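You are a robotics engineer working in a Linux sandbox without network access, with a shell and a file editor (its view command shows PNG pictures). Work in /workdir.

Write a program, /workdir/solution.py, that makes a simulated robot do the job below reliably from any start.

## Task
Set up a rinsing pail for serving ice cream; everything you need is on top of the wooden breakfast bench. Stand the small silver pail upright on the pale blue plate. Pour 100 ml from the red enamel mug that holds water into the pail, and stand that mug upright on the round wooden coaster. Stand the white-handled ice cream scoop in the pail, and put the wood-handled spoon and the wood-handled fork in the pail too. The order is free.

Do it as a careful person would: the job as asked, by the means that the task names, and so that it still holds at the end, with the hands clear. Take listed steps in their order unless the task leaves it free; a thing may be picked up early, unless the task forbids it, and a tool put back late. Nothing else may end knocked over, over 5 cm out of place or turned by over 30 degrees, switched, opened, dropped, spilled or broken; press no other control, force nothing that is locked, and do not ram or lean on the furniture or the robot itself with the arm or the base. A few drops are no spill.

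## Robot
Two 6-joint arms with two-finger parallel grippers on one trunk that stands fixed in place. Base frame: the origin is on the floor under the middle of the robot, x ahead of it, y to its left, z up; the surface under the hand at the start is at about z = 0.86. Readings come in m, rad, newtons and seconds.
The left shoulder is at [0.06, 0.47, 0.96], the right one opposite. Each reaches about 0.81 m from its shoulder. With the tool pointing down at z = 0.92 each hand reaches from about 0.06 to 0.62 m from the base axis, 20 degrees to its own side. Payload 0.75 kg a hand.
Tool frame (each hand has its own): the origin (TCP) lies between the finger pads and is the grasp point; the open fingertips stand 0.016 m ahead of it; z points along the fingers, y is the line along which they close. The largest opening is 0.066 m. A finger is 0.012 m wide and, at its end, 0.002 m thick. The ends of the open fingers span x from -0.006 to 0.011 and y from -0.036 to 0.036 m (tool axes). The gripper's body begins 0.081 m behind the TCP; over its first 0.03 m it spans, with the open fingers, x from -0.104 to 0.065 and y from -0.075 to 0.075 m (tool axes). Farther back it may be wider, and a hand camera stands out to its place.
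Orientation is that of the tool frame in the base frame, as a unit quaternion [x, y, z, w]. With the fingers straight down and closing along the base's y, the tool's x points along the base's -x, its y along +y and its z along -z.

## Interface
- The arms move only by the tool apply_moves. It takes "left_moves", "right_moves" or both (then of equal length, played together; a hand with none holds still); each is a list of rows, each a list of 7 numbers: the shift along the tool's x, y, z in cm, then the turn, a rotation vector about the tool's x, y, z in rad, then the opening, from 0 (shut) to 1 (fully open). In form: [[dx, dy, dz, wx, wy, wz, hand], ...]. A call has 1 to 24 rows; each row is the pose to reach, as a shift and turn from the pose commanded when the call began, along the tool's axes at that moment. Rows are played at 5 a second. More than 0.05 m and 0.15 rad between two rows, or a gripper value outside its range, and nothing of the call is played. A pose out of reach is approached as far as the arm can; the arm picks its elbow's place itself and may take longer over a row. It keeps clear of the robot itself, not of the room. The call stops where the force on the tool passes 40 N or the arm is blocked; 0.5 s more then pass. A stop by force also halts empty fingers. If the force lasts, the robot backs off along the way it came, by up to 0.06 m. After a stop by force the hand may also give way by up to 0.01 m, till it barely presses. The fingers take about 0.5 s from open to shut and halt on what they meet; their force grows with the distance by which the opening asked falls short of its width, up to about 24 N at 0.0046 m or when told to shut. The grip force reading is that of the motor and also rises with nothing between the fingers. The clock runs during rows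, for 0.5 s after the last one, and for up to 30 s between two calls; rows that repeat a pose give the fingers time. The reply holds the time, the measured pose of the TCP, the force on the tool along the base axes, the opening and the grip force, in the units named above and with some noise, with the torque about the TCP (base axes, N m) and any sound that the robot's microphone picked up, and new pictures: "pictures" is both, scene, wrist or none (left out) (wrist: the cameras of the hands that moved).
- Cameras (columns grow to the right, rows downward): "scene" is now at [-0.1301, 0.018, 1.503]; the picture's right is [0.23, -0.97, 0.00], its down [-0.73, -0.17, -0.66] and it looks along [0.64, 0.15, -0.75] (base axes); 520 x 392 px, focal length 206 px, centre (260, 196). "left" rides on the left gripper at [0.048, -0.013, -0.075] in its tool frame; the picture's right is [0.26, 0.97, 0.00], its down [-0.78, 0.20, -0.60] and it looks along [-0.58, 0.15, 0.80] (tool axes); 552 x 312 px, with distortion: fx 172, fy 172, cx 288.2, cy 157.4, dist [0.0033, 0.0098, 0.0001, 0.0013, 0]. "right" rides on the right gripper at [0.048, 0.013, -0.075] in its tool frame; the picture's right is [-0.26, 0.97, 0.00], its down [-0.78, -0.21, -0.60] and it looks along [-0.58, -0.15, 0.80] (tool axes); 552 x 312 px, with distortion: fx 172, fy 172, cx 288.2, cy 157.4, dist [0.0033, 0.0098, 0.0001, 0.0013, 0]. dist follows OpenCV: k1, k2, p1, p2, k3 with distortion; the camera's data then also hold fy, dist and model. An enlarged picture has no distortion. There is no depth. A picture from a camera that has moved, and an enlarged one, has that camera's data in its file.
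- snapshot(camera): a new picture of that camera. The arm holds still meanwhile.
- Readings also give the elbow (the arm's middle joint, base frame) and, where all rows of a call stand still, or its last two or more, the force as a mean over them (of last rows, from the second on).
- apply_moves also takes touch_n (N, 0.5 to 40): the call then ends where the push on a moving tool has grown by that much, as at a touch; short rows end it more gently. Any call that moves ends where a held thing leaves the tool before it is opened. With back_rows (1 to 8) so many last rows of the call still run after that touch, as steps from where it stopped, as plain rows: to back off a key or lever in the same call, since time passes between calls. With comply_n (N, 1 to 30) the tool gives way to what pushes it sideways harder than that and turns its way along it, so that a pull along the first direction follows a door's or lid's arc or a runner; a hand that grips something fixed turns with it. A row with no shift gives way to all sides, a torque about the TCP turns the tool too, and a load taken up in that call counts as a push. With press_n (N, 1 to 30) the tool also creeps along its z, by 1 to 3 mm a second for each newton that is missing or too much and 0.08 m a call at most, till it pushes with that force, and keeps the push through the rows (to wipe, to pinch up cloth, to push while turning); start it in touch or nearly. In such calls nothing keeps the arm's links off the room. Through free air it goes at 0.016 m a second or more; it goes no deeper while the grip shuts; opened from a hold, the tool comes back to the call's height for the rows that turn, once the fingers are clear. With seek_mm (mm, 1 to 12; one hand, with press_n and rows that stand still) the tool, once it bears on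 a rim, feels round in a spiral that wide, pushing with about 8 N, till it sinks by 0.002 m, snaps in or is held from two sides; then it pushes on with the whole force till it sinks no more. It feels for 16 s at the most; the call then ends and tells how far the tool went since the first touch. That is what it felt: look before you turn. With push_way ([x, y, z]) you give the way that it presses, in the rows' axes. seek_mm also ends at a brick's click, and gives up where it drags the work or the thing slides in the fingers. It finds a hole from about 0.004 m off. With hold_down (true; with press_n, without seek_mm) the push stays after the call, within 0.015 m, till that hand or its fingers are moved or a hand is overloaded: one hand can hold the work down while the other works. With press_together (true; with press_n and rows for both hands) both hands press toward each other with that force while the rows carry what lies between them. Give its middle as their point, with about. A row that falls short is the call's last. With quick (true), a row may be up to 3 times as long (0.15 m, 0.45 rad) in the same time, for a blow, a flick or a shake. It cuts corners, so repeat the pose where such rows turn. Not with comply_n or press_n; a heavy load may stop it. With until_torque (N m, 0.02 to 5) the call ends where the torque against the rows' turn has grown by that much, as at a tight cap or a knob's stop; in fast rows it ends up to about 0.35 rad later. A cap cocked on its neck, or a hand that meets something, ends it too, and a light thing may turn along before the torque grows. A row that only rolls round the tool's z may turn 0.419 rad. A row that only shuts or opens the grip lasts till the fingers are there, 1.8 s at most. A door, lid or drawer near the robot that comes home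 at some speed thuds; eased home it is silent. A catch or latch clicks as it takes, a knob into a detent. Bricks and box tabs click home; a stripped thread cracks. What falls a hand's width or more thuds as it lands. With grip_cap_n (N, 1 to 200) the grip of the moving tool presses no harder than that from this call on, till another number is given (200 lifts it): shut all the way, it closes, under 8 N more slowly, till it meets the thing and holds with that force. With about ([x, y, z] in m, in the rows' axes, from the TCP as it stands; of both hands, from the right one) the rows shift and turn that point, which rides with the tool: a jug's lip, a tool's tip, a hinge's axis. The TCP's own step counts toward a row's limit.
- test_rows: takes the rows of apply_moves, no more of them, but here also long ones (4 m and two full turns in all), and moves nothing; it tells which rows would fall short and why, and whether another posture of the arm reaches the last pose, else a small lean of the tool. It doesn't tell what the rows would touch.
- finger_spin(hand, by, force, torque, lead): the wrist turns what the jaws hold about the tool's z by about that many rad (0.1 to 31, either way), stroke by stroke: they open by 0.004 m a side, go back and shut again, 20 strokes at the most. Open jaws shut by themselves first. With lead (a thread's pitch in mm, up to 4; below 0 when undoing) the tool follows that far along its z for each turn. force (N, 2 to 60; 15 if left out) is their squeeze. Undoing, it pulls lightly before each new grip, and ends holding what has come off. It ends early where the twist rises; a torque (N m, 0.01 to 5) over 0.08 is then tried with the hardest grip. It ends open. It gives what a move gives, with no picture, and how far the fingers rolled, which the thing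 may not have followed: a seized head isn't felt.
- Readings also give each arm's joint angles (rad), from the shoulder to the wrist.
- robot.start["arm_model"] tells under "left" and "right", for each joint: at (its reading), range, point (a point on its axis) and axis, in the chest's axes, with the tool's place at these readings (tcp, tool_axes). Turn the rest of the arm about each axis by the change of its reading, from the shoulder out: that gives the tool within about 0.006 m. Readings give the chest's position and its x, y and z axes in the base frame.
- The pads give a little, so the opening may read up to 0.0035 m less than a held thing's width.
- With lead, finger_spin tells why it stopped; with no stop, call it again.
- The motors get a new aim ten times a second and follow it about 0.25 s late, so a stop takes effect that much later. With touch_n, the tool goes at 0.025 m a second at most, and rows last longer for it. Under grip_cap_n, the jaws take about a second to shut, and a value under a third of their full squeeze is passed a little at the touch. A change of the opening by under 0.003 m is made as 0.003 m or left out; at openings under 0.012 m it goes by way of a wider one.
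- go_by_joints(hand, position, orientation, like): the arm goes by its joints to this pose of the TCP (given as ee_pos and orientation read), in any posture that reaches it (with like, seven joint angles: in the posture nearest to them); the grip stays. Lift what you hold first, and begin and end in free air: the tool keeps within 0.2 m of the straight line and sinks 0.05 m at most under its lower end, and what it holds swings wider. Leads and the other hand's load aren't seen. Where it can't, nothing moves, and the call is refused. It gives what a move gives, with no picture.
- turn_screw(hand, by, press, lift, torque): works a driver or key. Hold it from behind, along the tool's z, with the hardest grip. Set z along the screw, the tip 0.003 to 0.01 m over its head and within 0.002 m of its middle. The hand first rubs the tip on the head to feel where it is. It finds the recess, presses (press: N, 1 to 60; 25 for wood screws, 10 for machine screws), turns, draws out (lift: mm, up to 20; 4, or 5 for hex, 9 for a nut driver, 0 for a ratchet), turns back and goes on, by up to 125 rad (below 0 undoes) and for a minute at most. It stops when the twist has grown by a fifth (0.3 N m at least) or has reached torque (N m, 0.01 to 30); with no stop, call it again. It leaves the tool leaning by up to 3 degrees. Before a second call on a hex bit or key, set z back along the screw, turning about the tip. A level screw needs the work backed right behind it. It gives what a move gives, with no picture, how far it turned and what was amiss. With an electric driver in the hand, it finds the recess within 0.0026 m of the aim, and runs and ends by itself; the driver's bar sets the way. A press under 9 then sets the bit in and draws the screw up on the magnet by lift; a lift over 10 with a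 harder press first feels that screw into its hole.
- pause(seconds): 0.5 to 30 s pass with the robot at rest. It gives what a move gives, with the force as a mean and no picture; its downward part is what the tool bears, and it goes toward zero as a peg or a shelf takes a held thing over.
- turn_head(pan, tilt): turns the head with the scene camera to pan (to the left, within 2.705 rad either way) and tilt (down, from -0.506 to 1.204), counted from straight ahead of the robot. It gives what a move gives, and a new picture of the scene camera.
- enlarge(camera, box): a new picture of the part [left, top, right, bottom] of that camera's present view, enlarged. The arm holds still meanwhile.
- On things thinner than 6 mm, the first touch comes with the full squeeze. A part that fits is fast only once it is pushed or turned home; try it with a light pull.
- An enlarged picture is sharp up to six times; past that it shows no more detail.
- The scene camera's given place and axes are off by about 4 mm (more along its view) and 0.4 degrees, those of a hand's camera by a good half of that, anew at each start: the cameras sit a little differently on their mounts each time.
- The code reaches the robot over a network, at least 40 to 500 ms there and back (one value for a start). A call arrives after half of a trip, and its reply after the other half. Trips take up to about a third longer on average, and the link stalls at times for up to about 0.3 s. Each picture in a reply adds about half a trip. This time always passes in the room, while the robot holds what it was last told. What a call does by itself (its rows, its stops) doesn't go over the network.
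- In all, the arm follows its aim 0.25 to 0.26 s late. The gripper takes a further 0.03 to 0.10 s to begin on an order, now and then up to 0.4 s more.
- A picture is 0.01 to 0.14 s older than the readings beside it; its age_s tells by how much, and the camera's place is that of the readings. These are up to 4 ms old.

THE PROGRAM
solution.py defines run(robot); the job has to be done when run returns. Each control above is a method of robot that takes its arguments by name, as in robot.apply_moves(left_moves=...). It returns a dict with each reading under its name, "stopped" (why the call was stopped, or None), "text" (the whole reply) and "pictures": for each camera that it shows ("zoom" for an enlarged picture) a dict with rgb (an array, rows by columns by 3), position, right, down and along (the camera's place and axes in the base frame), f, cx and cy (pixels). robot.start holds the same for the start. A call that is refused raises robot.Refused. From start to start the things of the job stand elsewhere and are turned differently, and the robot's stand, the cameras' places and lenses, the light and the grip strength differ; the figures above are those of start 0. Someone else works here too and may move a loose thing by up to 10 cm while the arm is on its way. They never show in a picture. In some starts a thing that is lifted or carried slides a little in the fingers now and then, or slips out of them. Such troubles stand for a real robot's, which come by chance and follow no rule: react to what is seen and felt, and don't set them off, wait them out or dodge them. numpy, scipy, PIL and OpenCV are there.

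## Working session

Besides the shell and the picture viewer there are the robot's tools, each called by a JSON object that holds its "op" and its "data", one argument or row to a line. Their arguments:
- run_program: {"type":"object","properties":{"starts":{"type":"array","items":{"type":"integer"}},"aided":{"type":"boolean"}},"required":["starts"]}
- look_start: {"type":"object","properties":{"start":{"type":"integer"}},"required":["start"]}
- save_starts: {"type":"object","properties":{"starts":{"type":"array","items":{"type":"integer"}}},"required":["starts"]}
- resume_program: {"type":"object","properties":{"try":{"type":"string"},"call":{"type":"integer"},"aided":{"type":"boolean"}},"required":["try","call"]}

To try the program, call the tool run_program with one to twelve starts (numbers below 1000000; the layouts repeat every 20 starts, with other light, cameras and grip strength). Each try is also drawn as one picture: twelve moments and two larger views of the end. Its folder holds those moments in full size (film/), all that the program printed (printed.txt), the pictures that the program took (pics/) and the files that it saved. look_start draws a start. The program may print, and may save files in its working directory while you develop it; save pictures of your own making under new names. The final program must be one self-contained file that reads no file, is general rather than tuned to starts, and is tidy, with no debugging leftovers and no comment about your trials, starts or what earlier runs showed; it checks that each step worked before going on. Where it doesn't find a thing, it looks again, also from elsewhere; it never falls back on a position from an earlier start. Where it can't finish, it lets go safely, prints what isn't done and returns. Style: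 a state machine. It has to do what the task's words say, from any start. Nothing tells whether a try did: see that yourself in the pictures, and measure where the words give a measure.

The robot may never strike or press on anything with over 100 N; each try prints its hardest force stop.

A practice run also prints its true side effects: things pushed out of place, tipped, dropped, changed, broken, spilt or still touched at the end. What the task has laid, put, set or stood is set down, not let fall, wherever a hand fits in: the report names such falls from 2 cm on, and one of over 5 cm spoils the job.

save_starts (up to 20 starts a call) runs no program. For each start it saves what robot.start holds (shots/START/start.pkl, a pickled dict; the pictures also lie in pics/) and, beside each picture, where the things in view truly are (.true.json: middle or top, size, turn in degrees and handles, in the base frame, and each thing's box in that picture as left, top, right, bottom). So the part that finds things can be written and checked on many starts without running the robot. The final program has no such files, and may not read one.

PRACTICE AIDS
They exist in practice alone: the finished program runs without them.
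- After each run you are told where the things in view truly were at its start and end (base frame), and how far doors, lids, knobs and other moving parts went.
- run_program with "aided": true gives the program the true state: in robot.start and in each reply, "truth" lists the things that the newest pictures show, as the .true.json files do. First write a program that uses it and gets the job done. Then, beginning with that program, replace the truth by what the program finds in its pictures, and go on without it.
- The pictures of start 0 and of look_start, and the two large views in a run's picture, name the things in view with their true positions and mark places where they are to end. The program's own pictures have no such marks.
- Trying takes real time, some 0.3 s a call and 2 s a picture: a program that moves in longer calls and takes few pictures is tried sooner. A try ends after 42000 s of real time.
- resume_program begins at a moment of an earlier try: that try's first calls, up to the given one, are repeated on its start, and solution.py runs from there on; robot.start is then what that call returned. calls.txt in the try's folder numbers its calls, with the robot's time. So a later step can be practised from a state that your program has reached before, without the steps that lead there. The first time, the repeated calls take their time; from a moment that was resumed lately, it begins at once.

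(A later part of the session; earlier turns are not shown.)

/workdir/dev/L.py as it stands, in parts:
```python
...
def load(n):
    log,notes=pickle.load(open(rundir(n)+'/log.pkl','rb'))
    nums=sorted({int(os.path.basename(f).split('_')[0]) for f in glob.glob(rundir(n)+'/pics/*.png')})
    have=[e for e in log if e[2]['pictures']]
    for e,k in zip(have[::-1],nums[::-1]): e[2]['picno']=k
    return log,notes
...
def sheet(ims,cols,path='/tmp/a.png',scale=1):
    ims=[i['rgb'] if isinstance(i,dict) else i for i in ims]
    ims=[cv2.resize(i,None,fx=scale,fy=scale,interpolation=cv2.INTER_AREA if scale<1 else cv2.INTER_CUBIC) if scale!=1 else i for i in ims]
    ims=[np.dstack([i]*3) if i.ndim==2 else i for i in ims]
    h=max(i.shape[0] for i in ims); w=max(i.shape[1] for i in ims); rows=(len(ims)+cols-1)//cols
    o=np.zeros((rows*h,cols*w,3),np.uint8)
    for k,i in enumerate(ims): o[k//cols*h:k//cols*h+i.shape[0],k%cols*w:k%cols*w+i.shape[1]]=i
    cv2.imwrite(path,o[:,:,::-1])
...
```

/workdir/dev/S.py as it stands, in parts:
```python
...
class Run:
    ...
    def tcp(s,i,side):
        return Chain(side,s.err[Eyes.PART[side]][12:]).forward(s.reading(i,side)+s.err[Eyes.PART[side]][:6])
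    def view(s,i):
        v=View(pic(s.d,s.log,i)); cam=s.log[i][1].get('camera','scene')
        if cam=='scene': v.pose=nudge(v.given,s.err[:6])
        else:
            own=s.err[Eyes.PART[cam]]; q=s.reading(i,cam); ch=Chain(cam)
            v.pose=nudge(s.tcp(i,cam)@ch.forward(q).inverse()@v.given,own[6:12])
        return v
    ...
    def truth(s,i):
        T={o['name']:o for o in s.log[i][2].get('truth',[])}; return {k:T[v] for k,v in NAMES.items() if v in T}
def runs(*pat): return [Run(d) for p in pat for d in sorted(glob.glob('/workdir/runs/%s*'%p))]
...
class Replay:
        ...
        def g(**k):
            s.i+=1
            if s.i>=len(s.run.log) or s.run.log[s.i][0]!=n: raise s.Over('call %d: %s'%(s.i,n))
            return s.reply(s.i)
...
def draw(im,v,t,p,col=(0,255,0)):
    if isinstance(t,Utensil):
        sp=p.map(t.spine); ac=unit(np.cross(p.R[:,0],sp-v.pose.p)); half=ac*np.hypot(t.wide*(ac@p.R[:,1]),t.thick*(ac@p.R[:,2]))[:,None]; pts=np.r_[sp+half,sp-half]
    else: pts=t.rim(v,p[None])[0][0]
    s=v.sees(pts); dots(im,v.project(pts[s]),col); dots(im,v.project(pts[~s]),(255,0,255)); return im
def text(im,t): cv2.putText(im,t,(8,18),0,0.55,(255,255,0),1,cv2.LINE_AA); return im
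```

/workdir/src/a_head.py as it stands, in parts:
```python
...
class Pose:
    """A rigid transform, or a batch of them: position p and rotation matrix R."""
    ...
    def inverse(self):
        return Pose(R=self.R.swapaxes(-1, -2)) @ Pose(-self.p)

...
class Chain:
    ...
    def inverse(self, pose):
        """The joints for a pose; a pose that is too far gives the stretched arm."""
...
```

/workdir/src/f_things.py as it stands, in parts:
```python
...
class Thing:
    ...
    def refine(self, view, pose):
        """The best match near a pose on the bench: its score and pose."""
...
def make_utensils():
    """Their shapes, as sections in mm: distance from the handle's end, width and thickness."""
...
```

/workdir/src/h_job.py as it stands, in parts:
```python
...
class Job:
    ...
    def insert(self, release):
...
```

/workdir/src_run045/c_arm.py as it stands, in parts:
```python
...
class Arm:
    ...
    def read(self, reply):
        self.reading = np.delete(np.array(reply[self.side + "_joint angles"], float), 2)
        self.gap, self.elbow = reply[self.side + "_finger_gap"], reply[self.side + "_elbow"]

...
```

View /tmp/a.png

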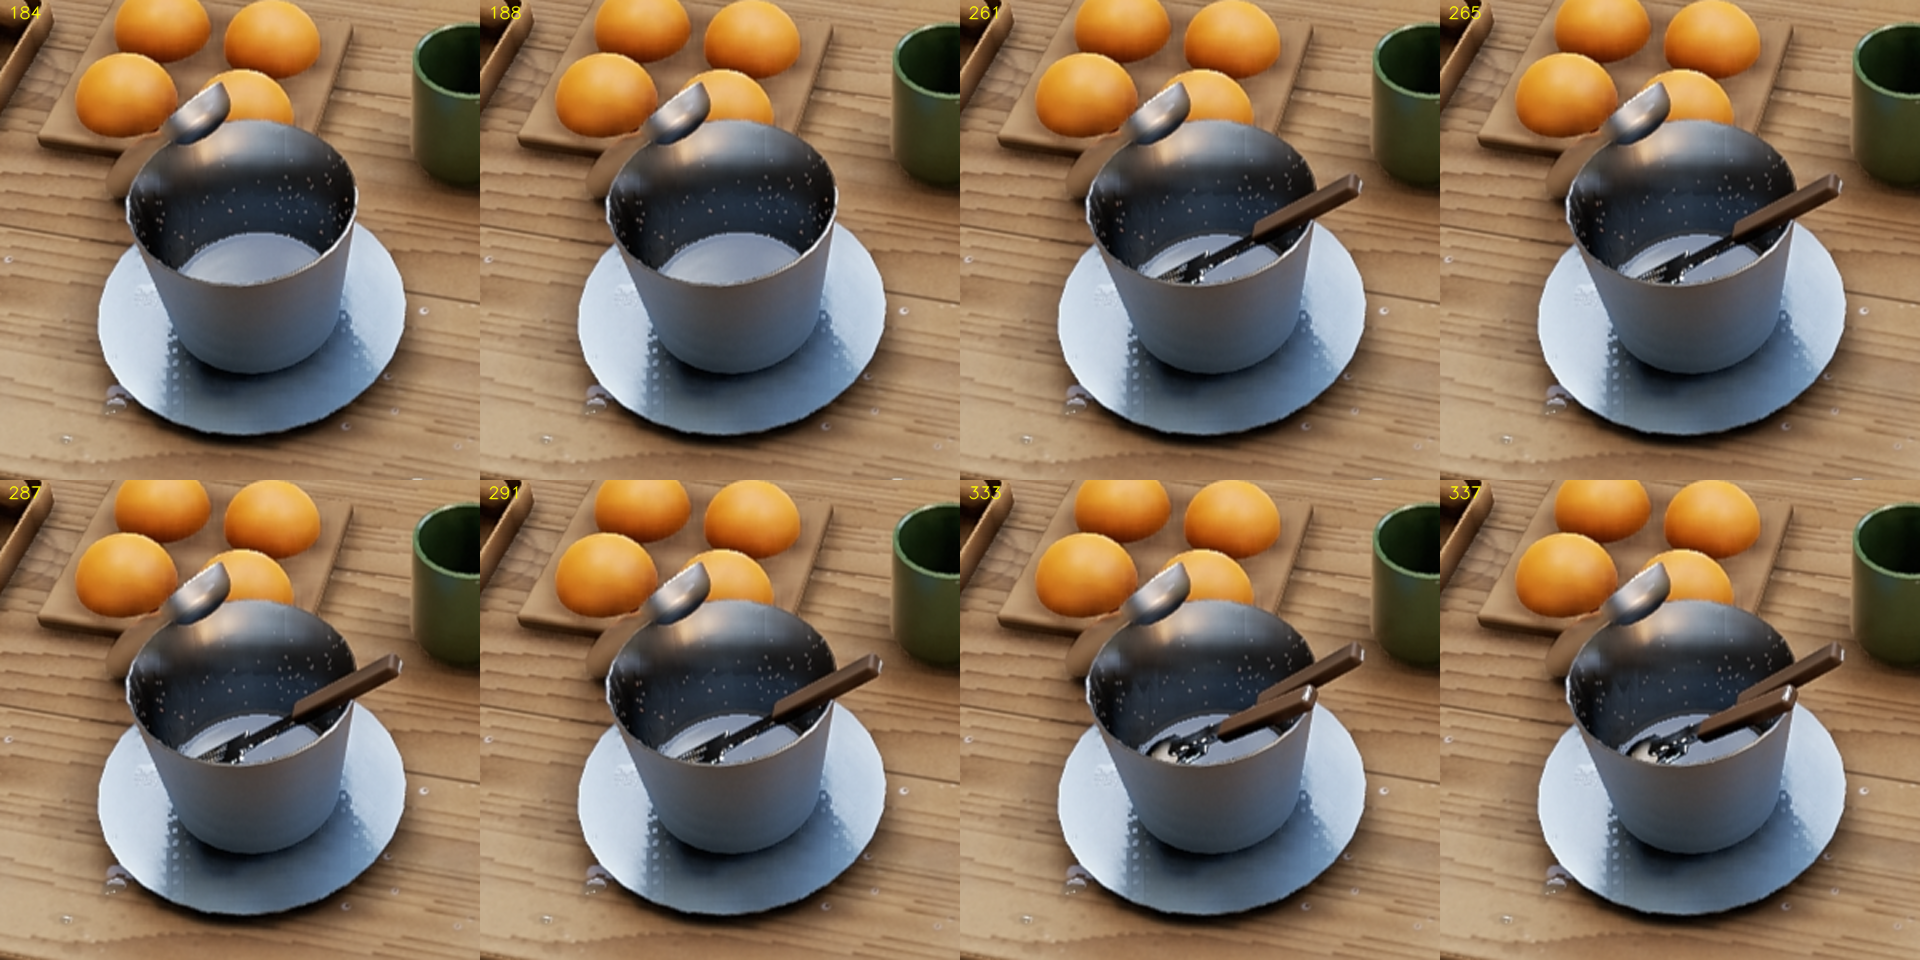

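```bash
cd /workdir && export OMP_NUM_THREADS=1 OPENBLAS_NUM_THREADS=1 && cat > dev/sw.py <<'E'
# utensil takes: gap, grip force, true hold, swivel after lift and at the goal
exec(open('/workdir/dev/S.py').read())
U={u.name:u for u in make_utensils()}
for d in [d for p in sys.argv[2:] for d in sorted(glob.glob('/workdir/runs/%s*'%p)) if os.path.exists(d+'/log.pkl')]:
    try: r=Run(d)
    except Exception as e: continue
    S=r.states()
    for k,st in enumerate(S):
        if st[1]!='take' or st[2]['thing'] not in sys.argv[1]: continue
        n,side=st[2]['thing'],st[2]['arm']; nx=S[k+1]
        if nx[1]!='carry': continue
        r.err=st[2]['errors']; i=nx[0]; T=r.truth(i).get(n)
        if not T: continue
        hold=Pose(*nx[2]['hold']); g=hold.inverse()
        def tilt(i): return np.degrees(np.arcsin(-(r.tcp(i,side)@hold).R[2,0]))
        hm=[s for s in S[k:k+6] if s[1]=='has_moved']; j=hm[0][0] if hm else None; Tj=j and r.truth(j).get(n)
        e=r.log[i][2]
        print(r.name,n,side[0],'gap %.4f F %.1f'%(e[side+'_finger_gap'],e[side+'_gripper_force']),'tcp',(1000*g.p).round(),'pitch %3.0f'%np.degrees(np.arcsin(g.R[0,2])),'lift %d/%.0f'%(T['tilt'],tilt(i)),'goal %d/%.0f'%(Tj['tilt'],tilt(j)) if Tj else '')
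E
python3 dev/sw.py scoop 02[4-9] 03 04
```

```text
024_start31 scoop l gap 0.0262 F 23.0 tcp [32.  0.  7.] pitch  14 lift 2/0 goal 65/50
024_start33 scoop l gap 0.0261 F 29.3 tcp [36.  0.  7.] pitch  -0 lift 0/0 goal 90/51
024_start37 scoop l gap 0.0261 F 27.9 tcp [30. -0.  7.] pitch  14 lift 1/0 goal 64/51
024_start42 scoop l gap 0.0264 F 21.8 tcp [32. -0.  6.] pitch  14 lift 0/0 goal 67/51
024_start52 scoop l gap 0.0263 F 33.2 tcp [31. -0.  7.] pitch  15 lift 1/0 goal 64/51
024_start67 scoop l gap 0.0260 F 31.1 tcp [35.  0.  6.] pitch   0 lift 0/0 goal 90/51
024_start69 scoop l gap 0.0261 F 33.3 tcp [28. -0.  7.] pitch  29 lift 1/1 goal 63/51
024_start78 scoop l gap 0.0261 F 30.8 tcp [31.  0.  7.] pitch  14 lift 1/0 goal 67/51
025_start28 scoop l gap 0.0262 F 32.9 tcp [35. -0.  6.] pitch   0 lift 1/0 goal 90/51
025_start31 scoop l gap 0.0262 F 23.4 tcp [35. -0.  6.] pitch  -0 lift 1/-1 goal 91/51
025_start34 scoop l gap 0.0265 F 26.5 tcp [53. -0.  7.] pitch -14 lift 1/-0 goal 44/44
025_start38 scoop l gap 0.0260 F 30.9 tcp [32. -0.  7.] pitch  14 lift 1/1 goal 63/51
025_start52 scoop l gap 0.0263 F 32.6 tcp [31. -0.  6.] pitch  14 lift 1/0 goal 64/51
025_start76 scoop l gap 0.0262 F 30.5 tcp [31.  0.  7.] pitch  14 lift 0/0 goal 64/51
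026_start20 scoop l gap 0.0262 F 27.7 tcp [26.  0.  7.] pitch  29 lift 0/0 
026_start20 scoop l gap 0.0268 F 28.1 tcp [32. -0.  7.] pitch  14 lift 169/1 goal 109/51
026_start21 scoop l gap 0.0259 F 33.3 tcp [36.  0.  6.] pitch   0 lift 0/-0 
026_start21 scoop l gap 0.0262 F 32.7 tcp [28.  0.  7.] pitch  29 lift 2/0 goal 63/51
026_start23 scoop l gap 0.0261 F 22.9 tcp [35.  0.  5.] pitch  -0 lift 0/0 
026_start23 scoop l gap 0.0261 F 22.8 tcp [28. -0.  7.] pitch  28 lift 1/1 
026_start23 scoop l gap 0.0261 F 22.5 tcp [32. -0.  6.] pitch  14 lift 7/1 goal 73/51
026_start30 scoop l gap 0.0262 F 33.4 tcp [54.  0.  7.] pitch -14 lift 0/-1 
026_start30 scoop l gap 0.0269 F 33.3 tcp [28. -0.  4.] pitch  29 lift 16/-7 goal 59/51
027_start21 scoop l gap 0.0262 F 32.6 tcp [27.  0.  8.] pitch  29 lift 0/0 
027_start21 scoop l gap 0.0262 F 32.6 tcp [46. -0. 11.] pitch  -1 lift 6/-0 goal 66/51
027_start23 scoop l gap 0.0260 F 22.5 tcp [34. -0.  5.] pitch  -0 lift 1/-0 
027_start23 scoop l gap 0.0261 F 23.0 tcp [30. -0.  7.] pitch  14 lift 8/1 goal 69/51
027_start25 scoop l gap 0.0263 F 33.4 tcp [31.  0.  8.] pitch  14 lift 2/0 
027_start25 scoop l gap 0.0260 F 33.0 tcp [27. -0.  6.] pitch  29 lift 1/1 goal 63/51
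028_start1008 scoop l gap 0.0262 F 24.0 tcp [36.  0.  6.] pitch   0 lift 1/0 goal 90/52
028_start1011 scoop l gap 0.0260 F 31.0 tcp [35.  0.  7.] pitch  -0 lift 0/-0 goal 90/52
028_start1012 scoop l gap 0.0262 F 33.5 tcp [30.  0.  8.] pitch  14 lift 0/-0 goal 66/51
028_start1013 scoop l gap 0.0262 F 27.0 tcp [36. -0.  7.] pitch   0 lift 1/0 goal 51/51
028_start1014 scoop l gap 0.0265 F 21.3 tcp [54.  0.  8.] pitch -14 lift 1/-0 goal 47/43
028_start1015 scoop l gap 0.0260 F 33.3 tcp [35. -0.  6.] pitch  -0 lift 0/-0 goal 93/51
029_start1100 scoop l gap 0.0262 F 30.1 tcp [27.  0.  7.] pitch  28 lift 0/0 goal 64/51
029_start1101 scoop l gap 0.0264 F 21.9 tcp [27. -0.  8.] pitch  29 lift 3/1 goal 117/52
029_start1102 scoop l gap 0.0264 F 21.5 tcp [30.  0.  8.] pitch  14 lift 1/0 goal 64/51
029_start1103 scoop l gap 0.0260 F 32.6 tcp [35.  0.  6.] pitch  -0 lift 0/-0 goal 90/51
029_start1104 scoop l gap 0.0262 F 22.8 tcp [33.  0.  7.] pitch  -0 lift 1/0 goal 52/51
029_start1105 scoop l gap 0.0260 F 33.3 tcp [27. -0.  7.] pitch  29 lift 5/0 goal 120/52
029_start1106 scoop l gap 0.0260 F 32.9 tcp [29. -0.  7.] pitch  29 lift 1/1 goal 115/52
029_start1107 scoop l gap 0.0262 F 33.1 tcp [36.  0.  6.] pitch  -0 lift 0/-0 goal 90/52
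030_start1100 scoop l gap 0.0258 F 29.8 tcp [27.  0.  6.] pitch  29 lift 1/0 goal 63/51
030_start1101 scoop l gap 0.0264 F 21.8 tcp [27. -0.  6.] pitch  29 lift 1/0 goal 115/52
030_start1106 scoop l gap 0.0262 F 32.6 tcp [28. -0.  7.] pitch  29 lift 1/1 goal 116/52
030_start1109 scoop l gap 0.0200 F 33.1 tcp [27.  0.  6.] pitch  28 lift 7/0 goal 60/51
030_start1116 scoop l gap 0.0262 F 26.9 tcp [28.  0.  6.] pitch  29 lift 1/0 goal 116/52
030_start1118 scoop l gap 0.0262 F 19.8 tcp [31.  0.  7.] pitch  14 lift 1/0 goal 64/51
031_start1100 scoop l gap 0.0262 F 30.3 tcp [27. -0.  7.] pitch  29 lift 1/0 goal 64/51
031_start1116 scoop l gap 0.0260 F 26.8 tcp [32.  0.  7.] pitch  14 lift 1/0 goal 68/52
031_start1121 scoop l gap 0.0262 F 25.2 tcp [28. -0.  7.] pitch  28 lift 5/0 goal 121/52
031_start1122 scoop l gap 0.0262 F 29.3 tcp [32.  0.  7.] pitch  14 lift 1/1 goal 64/51
031_start1123 scoop l gap 0.0259 F 33.4 tcp [35. -0.  6.] pitch   0 lift 1/0 goal 90/52
031_start1124 scoop l gap 0.0261 F 22.4 tcp [32. -0.  8.] pitch  14 lift 2/0 goal 65/51
031_start1125 scoop l gap 0.0262 F 19.9 tcp [31.  0.  7.] pitch  14 lift 1/0 goal 64/51
031_start1127 scoop l gap 0.0260 F 32.0 tcp [35. -0.  6.] pitch  -0 lift 1/-0 goal 90/52
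031_start1130 scoop l gap 0.0259 F 32.7 tcp [30.  0.  8.] pitch  14 lift 0/0 goal 68/52
031_start1137 scoop l gap 0.0259 F 33.1 tcp [32.  0.  7.] pitch  15 lift 0/0 goal 64/51
032_start67 scoop l gap 0.0264 F 30.7 tcp [34. -0.  6.] pitch  -0 lift 1/-0 goal 53/51
032_start77 scoop l gap 0.0260 F 23.1 tcp [32.  0.  7.] pitch  14 lift 1/1 goal 64/51
035_start2006 scoop l gap 0.0265 F 21.3 tcp [27. -0.  6.] pitch  28 lift 1/1 goal 116/52
035_start2010 scoop l gap 0.0259 F 32.9 tcp [32.  0.  7.] pitch  14 lift 0/0 goal 64/51
035_start2016 scoop l gap 0.0262 F 29.9 tcp [27. -0.  7.] pitch  29 lift 1/1 goal 116/52
037_start1106 scoop l gap 0.0262 F 32.9 tcp [28. -0.  7.] pitch  29 lift 1/1 goal 116/52
037_start1121 scoop l gap 0.0192 F 24.9 tcp [28.  0.  8.] pitch  28 lift 19/0 goal 105/52
037_start1137 scoop l gap 0.0259 F 33.4 tcp [31.  0.  7.] pitch  14 lift 1/0 goal 65/52
037_start2006 scoop l gap 0.0261 F 21.0 tcp [26. -0.  8.] pitch  29 lift 2/0 goal 125/52
037_start2010 scoop l gap 0.0259 F 33.2 tcp [31. -0.  8.] pitch  14 lift 1/0 goal 64/51
038_start1103 scoop l gap 0.0260 F 33.6 tcp [35.  0.  7.] pitch   0 lift 1/-0 goal 91/52
038_start1124 scoop l gap 0.0261 F 22.0 tcp [31.  0.  7.] pitch  14 lift 3/1 goal 65/51
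038_start2010 scoop l gap 0.0259 F 32.2 tcp [31.  0.  7.] pitch  14 lift 1/0 goal 64/51
044_start2021 scoop l gap 0.0260 F 31.7 tcp [27.  0.  8.] pitch  28 lift 1/1 goal 113/52
044_start2026 scoop l gap 0.0265 F 20.5 tcp [28. -0.  7.] pitch  28 lift 1/1 goal 116/52
044_start2029 scoop l gap 0.0262 F 28.7 tcp [29.  0.  6.] pitch  28 lift 1/1 goal 67/51
044_start2032 scoop l gap 0.0264 F 28.0 tcp [31.  0.  5.] pitch  14 lift 1/0 goal 63/51
044_start2034 scoop l gap 0.0261 F 33.1 tcp [77.  0.  8.] pitch -29 lift 3/-0 goal 3/-0
044_start2034 scoop l gap 0.0261 F 33.3 tcp [37. -0.  6.] pitch   0 lift 2/0 goal 51/51
044_start2039 scoop l gap 0.0257 F 33.1 tcp [35. -0.  6.] pitch   0 lift 0/-0 goal 92/51
046_start1104 scoop l gap 0.0262 F 22.8 tcp [35.  0.  6.] pitch  -0 lift 25/0 goal 80/51
046_start2024 scoop l gap 0.0264 F 20.0 tcp [36.  0.  5.] pitch  -0 lift 25/0 goal 93/51
046_start2024 scoop l gap 0.0249 F 20.2 tcp [36.  0.  4.] pitch   0 lift 150/-0 goal 74/51
046_start2024 scoop l gap 0.0252 F 19.9 tcp [73. -7. 21.] pitch -16 lift 15/-1 goal 15/-0
046_start2024 scoop l gap 0.0261 F 19.6 tcp [35. -0.  6.] pitch  -0 lift 2/-0 goal 93/52
046_start2026 scoop l gap 0.0265 F 20.0 tcp [28. -0.  7.] pitch  28 lift 2/0 goal 117/52
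046_start2028 scoop l gap 0.0262 F 28.2 tcp [34.  0.  6.] pitch   0 lift 1/0 goal 91/52
046_start2048 scoop l gap 0.0261 F 32.9 tcp [36. -0.  6.] pitch  -0 lift 2/0 goal 91/52
```

```bash
cd /workdir && cat src/c_arm.py src/g_plan.py
```

```text
# ---------------------------------------------------------------- moving

HAND_BOXES = [((-0.035, -0.075, -0.11), (0.035, 0.075, -0.081)), ((-0.035, -0.04, -0.23), (0.035, 0.04, -0.12)),
              ((-0.104, -0.025, -0.15), (-0.045, 0.025, -0.095)), ((0.04, -0.035, -0.13), (0.07, 0.035, -0.068))]
HAND_CORNERS = np.concatenate([combinations(*zip(*box)) for box in HAND_BOXES])


def hand_cloud(gap, fineness=1):
    """Points on fingers, rail, body and camera mounts, in the tool's frame."""
    back, x, y, side = combinations(np.linspace(0, 0.096, 13 * fineness), np.linspace(-1, 1, 2 * fineness + 1),
                                    np.linspace(0, 1, fineness + 1), (-1, 1)).T
    parts = [np.c_[x * (0.006 + np.minimum(0.014, (0.2 + 0.1 * x) * back)),
                   side * (gap / 2 + y * np.minimum(0.032, 0.002 + 0.55 * back)), FINGERTIP - back]]
    for low, high in HAND_BOXES:
        box = combinations(*(np.linspace(a, b, fineness * round((b - a) / 0.018) + 1) for a, b in zip(low, high)))
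        parts.append(box[((box == low) | (box == high)).any(1)])
    return np.concatenate(parts)


class Arm:
    """Moves one arm in true coordinates, making up for its joints' offsets and friction."""

    PARK = np.array([-1.35, -0.17, 1.28, 0.0, 2.03, 0.0])
    MAX_GAP, EMPTY_GAP = 0.066, 0.0012

    def __init__(self, robot, side):
        self.robot, self.side = robot, side
        self.chain = self.nominal = Chain(side)
        self.offsets, self.lead, self.trim = np.zeros((3, 6))
        self.loaded, self.least_gap = False, -1.0
        self.read(robot.start)
        self.command = self.nominal.forward(self.reading)
        self.opening = min(1.0, self.gap / self.MAX_GAP)

    @property
    def joints(self):
        return self.reading + self.offsets

    @property
    def pose(self):
        return self.chain.forward(self.joints)

    def read(self, reply):
        self.reading = np.delete(np.array(reply[self.side + "_joint angles"], float), 2)
        self.gap, self.elbow = reply[self.side + "_finger_gap"], reply[self.side + "_elbow"]

    def blocking(self, view):
        """The view with this arm blocking the sight."""
        links = np.linspace(self.elbow, [self.chain.shoulder, self.pose.backed(Chain.HAND).p], 12).reshape(-1, 3)
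        return view.behind(self.pose.map(hand_cloud(self.gap, 3)), 0.0045).behind(links, 0.045)

    def wait(self, seconds):
        self.read(self.robot.pause(seconds=seconds))

    def solve(self, pose):
        joints = self.chain.inverse(pose)
        if self.chain.room(joints).min() < -0.02:
            raise Setback("a pose is out of the %s arm's reach" % self.side)
        return joints

    def jump(self, joints):
        """Lets the robot go to a posture by itself, which also fixes the commanded pose anew."""
        target = self.nominal.forward(joints - self.offsets)
        reply = self.robot.go_by_joints(
            hand=self.side, position=target.p.tolist(), like=np.insert(joints, 2, 0.0).tolist(),
            orientation=Rotation.from_matrix(target.R).as_quat().tolist())
        self.read(reply)
        self.lead, self.trim = np.zeros((2, 6))
        self.command = self.nominal.forward(self.reading) if reply["stopped"] else target
        if reply["stopped"]:
            raise Setback(reply["stopped"])

    def play(self, poses):
        """Plays one call of commanded poses, and checks that it ran through and that the grip still holds."""
        steps = [self.command.inverse() @ pose for pose in poses]
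        rows = [np.r_[100 * step.p, rotvec(step.R), self.opening].tolist() for step in steps]
        reply = self.robot.apply_moves(**{self.side + "_moves": rows})
        self.read(reply)
        if reply["stopped"] or "as far as the arm can" in reply["text"]:
            measured = self.nominal.forward(self.reading)
            way = [a.toward(b, t) for a, b in zip([self.command] + poses, poses) for t in np.linspace(0, 1, 9)]
            on_way = min(way, key=lambda pose: pose.gap(measured) @ (1.0, 0.1))
            self.command = on_way if "on the row's line" in reply["text"] else measured
            raise Setback(reply["stopped"] or "the %s arm fell short" % self.side)
        self.command = poses[-1]
        if self.gap < self.least_gap:
            raise Setback("the %s hand is losing its hold" % self.side)

    def lead_limits(self, joints):
        """How far past its aim each joint has to be sent when it turns down, and when it turns up."""
        reach = Chain.UPPER * math.sin(joints[1] + Chain.CRANK) + Chain.FORE * math.sin(joints[1] + joints[2])
        sag = self.loaded * np.array([0, 0.01, 0.004, 0, 0, 0])
        return ([-0.004, -0.005 - 0.08 * reach, -0.017, -0.005, -0.004, -0.004] - sag,
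                [0.003, -0.002, 0.0, 0.004, 0.007, 0.004] - sag / 2)

    def follow(self, curve, speed=0.15, turn=0.5):
        """Follows curve(t), true joints for t from 0 to 1, easing in and out."""
        times = np.linspace(0, 1, 61)
        poses = self.chain.forward(curve(times))
        rows = np.r_[0, np.cumsum(5 * (poses[:-1].gap(poses[1:]) / (speed, turn)).max(1) + 1e-6)]
        calls = math.ceil(rows[-1] / 21)
        count = math.ceil(rows[-1] / calls) + 2
        pace = np.minimum(np.minimum(np.arange(1, count + 1), np.arange(count, 0, -1)), 3)
        for call in range(calls):
            path = curve(np.interp((call + np.r_[0, np.cumsum(pace)] / pace.sum()) / calls * rows[-1], rows, times))
            commands = []
            for joints, step in zip(path[1:], np.diff(path, axis=0)):
                self.lead = np.clip(self.lead + np.clip(12 * step, -0.02, 0.02), *self.lead_limits(joints))
                self.trim = self.trim * math.exp(-np.abs(step).max() / 0.2)
                commands.append(self.nominal.forward(joints - self.offsets + self.lead + self.trim))
            self.play(commands)

    def line(self, target, hold=Pose(), **options):
        """Goes to a pose so that the tool, or what it holds, moves straight."""
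        start = self.pose @ hold
        self.follow(lambda t: self.solve(start.toward(target @ hold, t) @ hold.inverse()), **options)

    def swing(self, joints, arch=np.zeros(6)):
        self.follow(functools.partial(arched, self.joints, joints, arch))

    def settle(self, target, within=0.003):
        """Works off what the soft joints have left of the way to a pose in free air."""
        for attempt in range(3):
            if np.all(self.pose.gap(target) < (within, 8 * within)):
                return
            self.trim = np.clip(self.trim + 0.4 * attempt * (self.solve(target) - self.joints), -0.03, 0.03)
            self.line(target)

    def land(self, target, beyond):
        """Sinks in small steps to a pose and past it, till something bears the tool; then stops pressing."""
        lag = 0.0
        for height in np.arange(self.pose.p[2] - target.p[2] - 0.003, -beyond, -0.003):
            self.line(target.shifted(height * UP), speed=0.03)
            lag = self.pose.p[2] - target.p[2] - height
            if lag > 0.005:
                break
        self.play([self.command.shifted((max(lag, 0) + 0.002) * UP)])

    def grip(self, gap, rows=2):
        self.opening = min(1.0, gap / self.MAX_GAP)
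        self.play([self.command] * rows)


def arched(start, end, arch, t):
    """Postures on half an ellipse between two others; halfway, the joints are off the direct way by arch."""
    return start + np.outer(np.sin(math.pi * t / 2) ** 2, end - start) + np.outer(np.sin(math.pi * t), arch)


# ---------------------------------------------------------------- planning

class Space:
    """What is in the way of a hand and its load."""

    def __init__(self, things, back):
        self.tree = cKDTree(np.concatenate([thing.points for thing in things] + [np.zeros((1, 3))]))
        self.back = back

    def clearance(self, points):
        """How near points come to a thing of the job, up to 4 cm."""
        return np.minimum(self.tree.query(points, distance_upper_bound=0.04)[0], 0.04).min(-1)

    def intrusion(self, points):
        """How deep points reach among the other things, which stand behind those of the job."""
        return np.clip(np.minimum(points[..., 0] - self.back, BENCH_Z + 0.11 - points[..., 2]), 0, None).max(-1)

    def cost(self, points, least=0.003):
        clearance = self.clearance(points)
        return np.where(clearance < least, np.inf, 0.008 / (clearance + 1e-6)) + 30 * self.intrusion(points)


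def strain(arm, *poses):
    """The cost of taking poses in turn: high near the arm's limits, endless beyond them or too near the bench."""
    joints = np.array([arm.chain.inverse(pose) for pose in poses])
    room = np.min([arm.chain.room(q) for q in joints], 0)
    smooth = (np.abs(np.diff(joints, axis=0)) < 0.9).all((0, -1))
    lowest = np.min([pose.map(HAND_CORNERS)[..., 2] for pose in poses], (0, -1))
    cost = 0.15 / np.clip(room, 0.06, 0.5) + 25 * np.maximum(Chain.EASY_ELBOW - joints[..., 2].min(0), 0) ** 2
    return np.where((room > 0.06) & smooth & (lowest > BENCH_Z + 0.03), cost, np.inf)


def turning(arm, start, end, limit):
    most = np.abs(arm.chain.inverse(end) - arm.chain.inverse(start)).max(-1)
    return np.where(most < limit, 0.15 * most, np.inf)


def feasible(poses, costs):
    """The poses whose cost is not endless, but at least one, and their costs."""
    keep = np.argsort(costs)[:max(1, np.isfinite(costs).sum())]
    return poses[keep], costs[keep]


def cheapest(rough, extra):
    """The least of rough[i] + extra(i) and its index; extra is never negative, and asked for only where needed."""
    best = np.inf, 0
    for i in np.argsort(rough)[:200]:
        if rough[i] >= best[0]:
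            break
        best = min(best, (rough[i] + extra(i), i), key=first)
    return best


def best_arch(arm, end, world, load, hold):
    """The arch for a swing that clears what stands about, and keeps a load low over the bench's free strip."""
    space, cloud, halfway = world.space(load), hand_cloud(arm.gap), (arm.joints + end) / 2
    ahead = (arm.chain.inverse(arm.chain.forward(halfway).shifted([0.02, 0, 0])) - halfway) * (1, 1, 1, 0, 0, 0)
    arches = combinations(range(10), range(-4, 9) if load else [0]) @ [(0, -0.07, 0, 0, 0, 0), ahead]
    ways = np.array([arched(arm.joints, end, arch, np.linspace(0, 1, 60)) for arch in arches])
    tools, elbows = [arm.chain.forward(way) for way in ways], ways[..., 2]
    costs = 0.001 * np.abs(arches).sum(1) + ((elbows - np.clip(elbows, Chain.EASY_ELBOW - 0.1, 2.7)) ** 2).max(1)
    if load:
        cloud = np.r_[cloud, hold.map(load.cloud)]
        x, _, z = np.array([(tool @ hold @ Pose(load.cloud.mean(0))).p for tool in tools]).T
        costs += ((x - world.lane) ** 2 + 0.03 * z).mean(0)

    def shortfall(i):
        points = tools[i].map(cloud)
        free = np.minimum(space.clearance(points), points[..., 2].min(1) - BENCH_Z)
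        free -= space.intrusion(points + (0.03, 0, -0.06))
        near_ends = [free[k] - 0.004 + 0.3 * np.linalg.norm(points - points[k], axis=2).mean(1) for k in (0, -1)]
        return 5 * max(0, (np.minimum(0.03, np.minimum(*near_ends)) - free).max())

    return arches[cheapest(costs, shortfall)[1]]


class Errand:
    """Standing a vessel on its goal: which arm does it, how it holds the thing, and where it lets go."""

    HOVER, RISE, SLANT = 0.065, 0.03, 0.0

    def __init__(self, thing, goal, world, arms):
        self.thing, self.goal, self.world, self.arms = thing, goal, world, arms
        self.arm, self.hold, self.cost = None, None, np.inf
        self.held, self.setbacks = False, 0
        self.hand, self.grips = hand_cloud(thing.opening), thing.grips()
        self.limit = 2.7 if thing.hollow else np.inf

    @property
    def grasp(self):
        return self.thing.pose @ self.hold.inverse()

    def hover(self, tool):
        return tool.backed(self.HOVER) if self.thing.hollow else tool.shifted(self.HOVER * UP)

    def entry(self, places):
        """From where, counted from a place, the thing is lowered to it."""
        return self.RISE * UP - self.SLANT * LEVEL * places.R[..., 0]

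    def candidates(self):
        """Poses in which the thing may be left, and their own costs."""
        return Pose(self.goal.top, rot_z(all_round(24))), np.zeros(24)

    def obstacles(self):
        return self.world.space(self.thing, self.goal)

    def places(self):
        """The candidates that nothing blocks, and their costs."""
        poses, costs = self.candidates()
        sweep = [poses.shifted(share * self.entry(poses)).map(self.thing.cloud[::3])
                 for share in np.arange(0, 1, 0.015 / self.RISE)]
        return feasible(poses, costs + 2 * self.obstacles().cost(np.concatenate(sweep, 1)))

    def taking(self, arm, grasps, space, enough=np.inf):
        """The costs of taking the thing with these tool poses; those that are above enough may fall short."""
        costs = strain(arm, self.hover(grasps), grasps, grasps.shifted(0.04 * UP))
        costs += 2 * (1 + grasps.R[:, 2, 2]) ** 2 + 15 * grasps.R[:, 2, 1] ** 2
        likely = costs < enough
        hands = [pose[likely].map(self.hand) for pose in (grasps, self.hover(grasps))]
        costs[likely] += space.cost(np.concatenate(hands, 1))
        return costs

    def leaving(self, arm, hold, start, places, space):
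        """The least cost of letting go of the thing at one of the places, and the tool's pose for it."""
        poses, costs = places
        tools = poses @ hold.inverse()
        costs = costs + strain(arm, tools.shifted(self.entry(poses)), tools, tools.backed(0.05))
        costs += turning(arm, start, tools, self.limit) if start else 0
        cost, i = cheapest(costs, lambda j: space.cost(tools[j].map(self.hand), 0.006))
        return cost, tools[i]

    def release(self):
        """The tool's pose for letting go of the thing as it is held now; after setbacks, another than the best."""
        poses, costs = self.places()
        places = poses, costs + self.setbacks * np.random.random(len(costs))
        cost, tool = self.leaving(self.arm, self.hold, self.arm.pose, places, self.world.space(self.thing))
        if cost == np.inf:
            raise Setback("there is no way to set the %s down" % self.thing.name)
        return tool

    def plan(self, whim):
        """Chooses arm and hold, the more at random the greater whim is."""
        space, places = self.world.space(self.thing), self.places()
        grasps, holds = self.thing.pose @ self.grips, self.grips.inverse()
        costs = np.concatenate([self.taking(arm, grasps, space) for arm in self.arms])
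        choices = [(arm, holds[i], grasps[i]) for arm in self.arms for i in range(len(holds.p))]
        self.cost, k = cheapest(costs + whim * np.random.random(len(costs)),
                                lambda j: self.leaving(*choices[j], places, space)[0])
        self.arm, self.hold, _ = choices[k]
        return self


class Insertion(Errand):
    """Leaning a utensil in the pail nearly as it will rest. Skewed alike, all three reach the floor past each other."""

    RISE, SLANT = 0.125, 0.06
    SEATS = {"scoop": (1.0, 0.9), "fork": (5.2, 0.9)}  # side and skew that leave room for those that follow

    def candidates(self):
        thing, pail = self.thing, self.goal
        side, skew, up, roll, air = combinations(all_round(24), np.linspace(-0.9, 0.9, 5), (0, 0.01, 0.02),
                                                 all_round(8), (0.012, 0.06, 0.15) if thing.wooden else [0.012]).T
        poses = thing.leaning(pail, side, skew, 0.046 - 0.45 * thing.wide.max() + 0.1 * up, 0.008 + up, air, roll)
        best_side, best_skew = self.SEATS.get(thing.name, (side, skew))
        off_seat = np.hypot(apart(heading(side), heading(best_side)), skew - best_skew)
        return poses, ramp(off_seat, 0.1, 0.8) + 40 * up + 5 * air + 0.2 * np.sin(roll) ** 2

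    def obstacles(self):
        return self.world.space(self.thing, self.goal, self.world.plate)


class Relay(Errand):
    """Setting a thing down elsewhere on the bench, so that its own errand becomes easier."""

    def __init__(self, errand):
        super().__init__(errand.thing, errand.goal, errand.world, errand.arms)
        thing, world = self.thing, self.world
        x, y, yaw = combinations(np.linspace(world.front, world.back - 0.05, 7), np.arange(-0.32, 0.5, 0.04),
                                 all_round(12)).T
        poses = Pose(np.c_[x, y, 0 * x + BENCH_Z], rot_z(yaw))
        poses = poses[world.ground(poses.p) == BENCH_Z]
        if not thing.hollow:
            poses = poses @ Pose([-thing.holds[0], 0, thing.height / 2])
        points, space = poses.map(thing.cloud[::3]), self.obstacles()
        within = np.all((points[..., 0] > world.front - 0.02) & (points[..., 0] < world.back - 0.025), 1)
        poses, _ = feasible(poses, np.where(within & (space.clearance(points) > 0.015), 0, np.inf))
        costs, places, grips = np.full(len(poses.p), np.inf), errand.places(), errand.grips
        for arm, i in itertools.product(self.arms, range(len(grips.p))):
            leaving = errand.leaving(arm, grips[i].inverse(), None, places, space)[0]
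            if leaving < costs.min() + 1:
                costs = np.minimum(costs, leaving + errand.taking(arm, poses @ grips[i], space, costs - leaving))
        self.stations, self.grips = feasible(poses, costs), thing.any_grips()

    def candidates(self):
        return self.stations

    def obstacles(self):
        return self.world.space(self.thing)


class Pour:
    """Tilting the held mug over the pail, about the lip that lies opposite the fingers."""

    TILTS = np.linspace(0, 1.58, 12)
    SHORT, HEIGHT, RUN_UP, LIFT = 0.014, 0.038, 0.09, 0.03

    def __init__(self, errand, pail):
        self.errand, self.mug, self.pail = errand, errand.thing, pail
        arm, sides = errand.arm, all_round(24)
        tools = [self.tool(np.full(len(sides), tilt), sides) for tilt in self.TILTS]
        costs = strain(arm, *tools) + turning(arm, arm.pose, tools[0], errand.limit)
        if not np.isfinite(costs.min()):
            raise Setback("there is no way to tilt the mug over the pail")
        self.side = sides[costs.argmin()]

    def tool(self, tilt, side):
        """The tool's pose; the mug starts off nearer to the shoulder, and is over the pail before the water runs."""
        hand, top = self.errand.hold.inverse(), self.pail.top
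        homeward = unit((self.errand.arm.chain.shoulder - top) * LEVEL)
        run_up = np.multiply.outer(self.RUN_UP * ramp(tilt, 0.6, 0), homeward)
        height = np.multiply.outer(self.HEIGHT + self.LIFT * ramp(tilt, 0.68, 0.3), UP)
        middle = Pose(top - self.SHORT * heading(side) + run_up + height, rot_z(side) @ rot_y(tilt))
        return middle @ Pose(-UP * self.mug.height / 2, rot_z(math.pi - bearing(hand.p))) @ hand

    def run(self, brim, last):
        """Tilts until the water is at the brim, then briskly on so that it does not dribble, and back."""
        arm = self.errand.arm
        for start, end, turn in ((0, brim, 0.3), (brim, last, 0.35), (last, 0, 0.4)):
            arm.follow(lambda t: arm.solve(self.tool(start + t * (end - start), self.side)), turn=turn)
            if end == last:
                arm.wait(2)
```

```bash
cd /workdir && export OMP_NUM_THREADS=1 OPENBLAS_NUM_THREADS=1 && python3 dev/sw.py fork,spoon 02[4-9] 03 04 | awk '{for(i=1;i<=NF;i++) if($i=="lift"){split($(i+1),a,"/"); d=a[1]; if(d>90)d=180-d; n++; if(d>3) print}} END{print n, "takes"}'; cat > /tmp/z.py <<'E'
exec(open('/workdir/dev/S.py').read())
ims=[]
for r in runs('046_start1104','046_start2024','029_start1104','031_start1124','038_start1124','025_start31'):
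    S=r.states()
    for k,st in enumerate(S):
        if st[1]=='take' and st[2]['thing']=='scoop':
            r.err=st[2]['errors']; i=max(j for j in r.pics() if j<=st[0]); v=r.view(i); t=make_utensils()[0]; p=Pose(*st[2]['poses']['scoop'])
            s,q=t.refine(r.mview(i),p); g=q.inverse()@r.tcp(i,'left')
            print(r.name,i,'score %.2f'%s,(g.p*1000).round(1),'yaw %.1f'%np.degrees(np.arcsin(g.R[0,1])),'lean %.1f'%np.degrees(np.arcsin(g.R[2,1])),[(round(r.log[j][2]['left_finger_gap'],4),r.log[j][2]['left_gripper_force']) for j in range(i+2,i+6)])
            ims.append(text(draw(v.rgb.copy(),v,t,p),r.name))
sheet(ims[:9],3)
E
python3 /tmp/z.py
```

```text
025_start76 fork r gap 0.0138 F 29.6 tcp [15. -0. 15.] pitch  29 lift 5/0 goal 119/57
026_start20 fork l gap 0.0122 F 28.1 tcp [19. -0. -1.] pitch  14 lift 135/0 goal 135/57
027_start25 fork r gap 0.0140 F 32.7 tcp [70.  4. 14.] pitch  -0 lift 9/-0 goal 10/-0
185 takes
046_start1104 167 score 0.62 [35.   1.7  6.1] yaw 2.0 lean -0.2 [(0.0262, 22.8), (0.0262, 23.1), (0.0262, 22.8), (0.0262, 23.5)]
046_start2024 243 score 0.54 [36.5  0.7  6.8] yaw 0.7 lean -0.7 [(0.0264, 19.6), (0.0264, 19.8), (0.0264, 20.0), (0.0264, 19.8)]
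046_start2024 322 score 0.72 [40.3 -0.   3.7] yaw 0.2 lean 0.0 [(0.0255, 19.6), (0.0252, 19.9), (0.0249, 20.2), (0.0241, 19.5)]
046_start2024 363 score 0.53 [ 75.5 -12.9  24.4] yaw -0.8 lean -13.4 [(0.0252, 19.4), (0.0252, 19.7), (0.0252, 19.9), (0.0252, 20.3)]
046_start2024 407 score 0.51 [30.7 -1.8  5.8] yaw 0.2 lean -0.1 [(0.0261, 19.4), (0.0261, 20.3), (0.0261, 19.6), (0.0261, 19.8)]
029_start1104 144 score 0.60 [34.1 -0.6  7.1] yaw 0.8 lean -0.1 [(0.0262, 23.0), (0.0262, 23.3), (0.0262, 22.8), (0.0262, 23.3)]
031_start1124 146 score 0.57 [27.4 -3.2  8.1] yaw -4.4 lean 0.3 [(0.0261, 22.2), (0.0261, 22.1), (0.0261, 22.4), (0.0261, 21.9)]
038_start1124 225 score 0.37 [56.9 -2.7 28.3] yaw 1.6 lean -0.6 [(0.0, 17.0), (0.032, 0.0), (0.0472, 0.1), (0.048, 0.1)]
038_start1124 249 score 0.60 [26.2 -1.7  8.5] yaw -2.4 lean 0.8 [(0.0261, 21.6), (0.0261, 21.9), (0.0261, 22.0), (0.0261, 21.8)]Traceback (most recent call last):
  File "/tmp/z.py", line 7, in <module>
    r.err=st[2]['errors']; i=max(j for j in r.pics() if j<=st[0]); v=r.view(i); t=make_utensils()[0]; p=Pose(*st[2]['poses']['scoop'])
                                                                     ~~~~~~^^^
  File "<string>", line 22, in view
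  File "/workdir/dev/L.py", line 12, in pic
    p=dict(ps[cam]); p['rgb']=cv2.imread('%s/pics/%03d_%s.png'%(rundir(n),log[i][2]['picno'],cam))[:,:,::-1].copy(); return p
                                                                          ~~~~~~~~~^^^^^^^^^
KeyError: 'picno'
```

View /tmp/a.png

```text
The path /tmp/a.png does not exist. Please provide a valid path.
```

```bash
cd /workdir && export OMP_NUM_THREADS=1 OPENBLAS_NUM_THREADS=1 && sed -i "s/,'025_start31'//" /tmp/z.py && python3 /tmp/z.py >/dev/null; cat > /tmp/y.py <<'E'
import sys; sys.path.insert(0,'/workdir/dev')
import pickle
log,notes=pickle.load(open('/workdir/runs/046_start2024/log.pkl','rb'))
st={}
for n in notes:
    if n[1]=='state': st.setdefault(n[0],[]).append(n[2])
last=None
for i in range(228,430):
    T={o['name']:o for o in log[i][2].get('truth',[])}; s=T.get('ice cream scoop'); c=s and (s['centre'],s['tilt'],s['yaw'],T.get('ice pail',{}).get('centre'))
    if (c and c!=last) or log[i][2].get('stopped') or i in st: print(i,c if c!=last else '',log[i][2].get('stopped') or '',st.get(i,''))
    last=c or last
E
python3 /tmp/y.py
```

```text
228 ([0.255, 0.466, 0.873], 0, -86.0, [0.338, 0.202, 0.923])  
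230   ['park', 'travel']
232   ['choose', 'approach', 'travel']
235   ['confirm']
238   ['confirm']
241   ['confirm']
243   ['take']
246 ([0.256, 0.466, 0.887], 11, -86.0, [0.338, 0.202, 0.923])  
247 ([0.255, 0.469, 0.905], 25, -86.0, [0.338, 0.202, 0.923])  ['carry', 'bear', 'travel']
248 ([0.402, 0.282, 1.07], 93, 64.0, [0.338, 0.202, 0.923])  ['has_moved']
249   ['insert']
250 ([0.391, 0.256, 0.968], 100, 63.0, [0.336, 0.198, 0.923])  
251 ([0.403, 0.288, 1.084], 99, 73.0, [0.336, 0.198, 0.923])  ['recover', 'carry', 'bear', 'travel']
252 ([0.405, 0.288, 1.083], 100, 71.0, [0.336, 0.198, 0.923])  ['has_moved']
253   ['insert']
254 ([0.388, 0.256, 0.968], 100, 74.0, [0.335, 0.197, 0.923])  ['let_go']
255 ([0.39, 0.254, 0.968], 101, 80.0, [0.335, 0.197, 0.923])  
256 ([0.394, 0.25, 0.967], 102, 92.0, [0.335, 0.197, 0.923])  
257 ([0.433, 0.202, 0.943], 103, 116.0, [0.335, 0.197, 0.923])  ['park', 'travel']
258 ([0.454, 0.178, 0.874], 159, 101.0, [0.335, 0.196, 0.923])  
260   ['inspect']
268   ['search', 'look_down', 'travel']
273   ['park', 'travel']
275   ['choose', 'approach', 'travel']
279   ['confirm']
285   ['confirm']
288  stopped in row 6 (left hand): the force on the tool passed its limit at 42 N (the readings are from after the stop); the commanded pose is now the measured one ['recover', 'let_go']
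290   ['park', 'travel']
293   ['inspect']
301   ['search', 'look_down', 'travel']
306   ['park', 'travel']
309   ['choose', 'approach', 'travel']
313   ['confirm']
317   ['confirm']
320   ['confirm']
322   ['take']
325 ([0.452, 0.176, 0.89], 157, 101.0, [0.335, 0.196, 0.923])  
326 ([0.453, 0.175, 0.908], 150, 102.0, [0.335, 0.196, 0.923])  ['carry', 'bear', 'travel']
327 ([0.339, 0.274, 1.177], 98, 108.0, [0.335, 0.196, 0.923])  
328 ([0.405, 0.287, 1.073], 74, 61.0, [0.335, 0.196, 0.923])  ['has_moved']
329 ([0.405, 0.286, 1.073], 74, 61.0, [0.335, 0.196, 0.923])  ['insert']
330 ([0.393, 0.265, 0.952], 59, 64.0, [0.332, 0.193, 0.923])  ['let_go']
331 ([0.399, 0.266, 0.939], 67, 65.0, [0.332, 0.193, 0.923])  
332 ([0.408, 0.263, 0.935], 65, 67.0, [0.331, 0.193, 0.923])  
333 ([0.432, 0.248, 0.88], 14, 93.0, [0.331, 0.193, 0.923])  ['park', 'travel']
336   ['inspect']
344   ['search', 'look_down', 'travel']
349   ['park', 'travel']
351   ['choose', 'approach', 'travel']
355   ['confirm']
358   ['confirm']
361   ['confirm']
363   ['take']
364 ([0.441, 0.248, 0.878], 16, 99.0, [0.331, 0.193, 0.923])  
365 ([0.441, 0.247, 0.877], 15, 99.0, [0.332, 0.193, 0.924])  
366 ([0.443, 0.248, 0.9], 15, 99.0, [0.331, 0.193, 0.923])  
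367 ([0.443, 0.249, 0.928], 15, 99.0, [0.331, 0.193, 0.923])  ['carry', 'bear', 'travel']
368 ([0.313, 0.46, 0.912], 14, 94.0, [0.331, 0.193, 0.923])  
369 ([0.31, 0.458, 0.908], 15, 95.0, [0.331, 0.193, 0.923])  ['has_moved']
370   ['set_down']
371 ([0.309, 0.457, 0.894], 15, 94.0, [0.331, 0.193, 0.923])  
372 ([0.309, 0.457, 0.891], 15, 94.0, [0.331, 0.193, 0.923])  
373 ([0.308, 0.457, 0.888], 15, 94.0, [0.331, 0.193, 0.923])  
374 ([0.308, 0.457, 0.885], 15, 94.0, [0.331, 0.193, 0.923])  
375 ([0.309, 0.457, 0.882], 15, 94.0, [0.331, 0.193, 0.923])  
376 ([0.309, 0.457, 0.879], 15, 94.0, [0.331, 0.193, 0.923])  
377 ([0.309, 0.456, 0.877], 14, 94.0, [0.331, 0.193, 0.923])  
378 ([0.308, 0.457, 0.875], 14, 94.0, [0.331, 0.193, 0.923])  
379 ([0.309, 0.457, 0.873], 14, 94.0, [0.331, 0.193, 0.923])  
380 ([0.309, 0.457, 0.873], 13, 94.0, [0.331, 0.193, 0.923])  
382 ([0.307, 0.457, 0.873], 13, 94.0, [0.331, 0.193, 0.923])  ['let_go']
383 ([0.304, 0.457, 0.873], 1, 94.0, [0.331, 0.193, 0.923])  
385   ['park', 'travel']
388   ['inspect']
396   ['search', 'choose', 'approach', 'travel']
399   ['confirm']
402   ['confirm']
405   ['confirm']
407   ['take']
409 ([0.305, 0.457, 0.873], 1, 94.0, [0.331, 0.193, 0.923])  
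410 ([0.306, 0.457, 0.896], 2, 94.0, [0.331, 0.193, 0.923])  
411 ([0.307, 0.456, 0.926], 2, 94.0, [0.331, 0.193, 0.923])  ['carry', 'bear', 'travel']
412 ([0.345, 0.437, 0.989], 32, 17.0, [0.331, 0.193, 0.923])  
413 ([0.358, 0.333, 1.054], 65, -73.0, [0.331, 0.193, 0.923])  
414 ([0.369, 0.255, 1.084], 93, -96.0, [0.331, 0.193, 0.923])  ['has_moved']
415   ['insert']
416 ([0.361, 0.217, 0.959], 92, -96.0, [0.331, 0.193, 0.923])  ['let_go']
417 ([0.348, 0.215, 0.95], 70, -93.0, [0.331, 0.193, 0.923])  
419   ['park', 'travel']
422   ['inspect']
```

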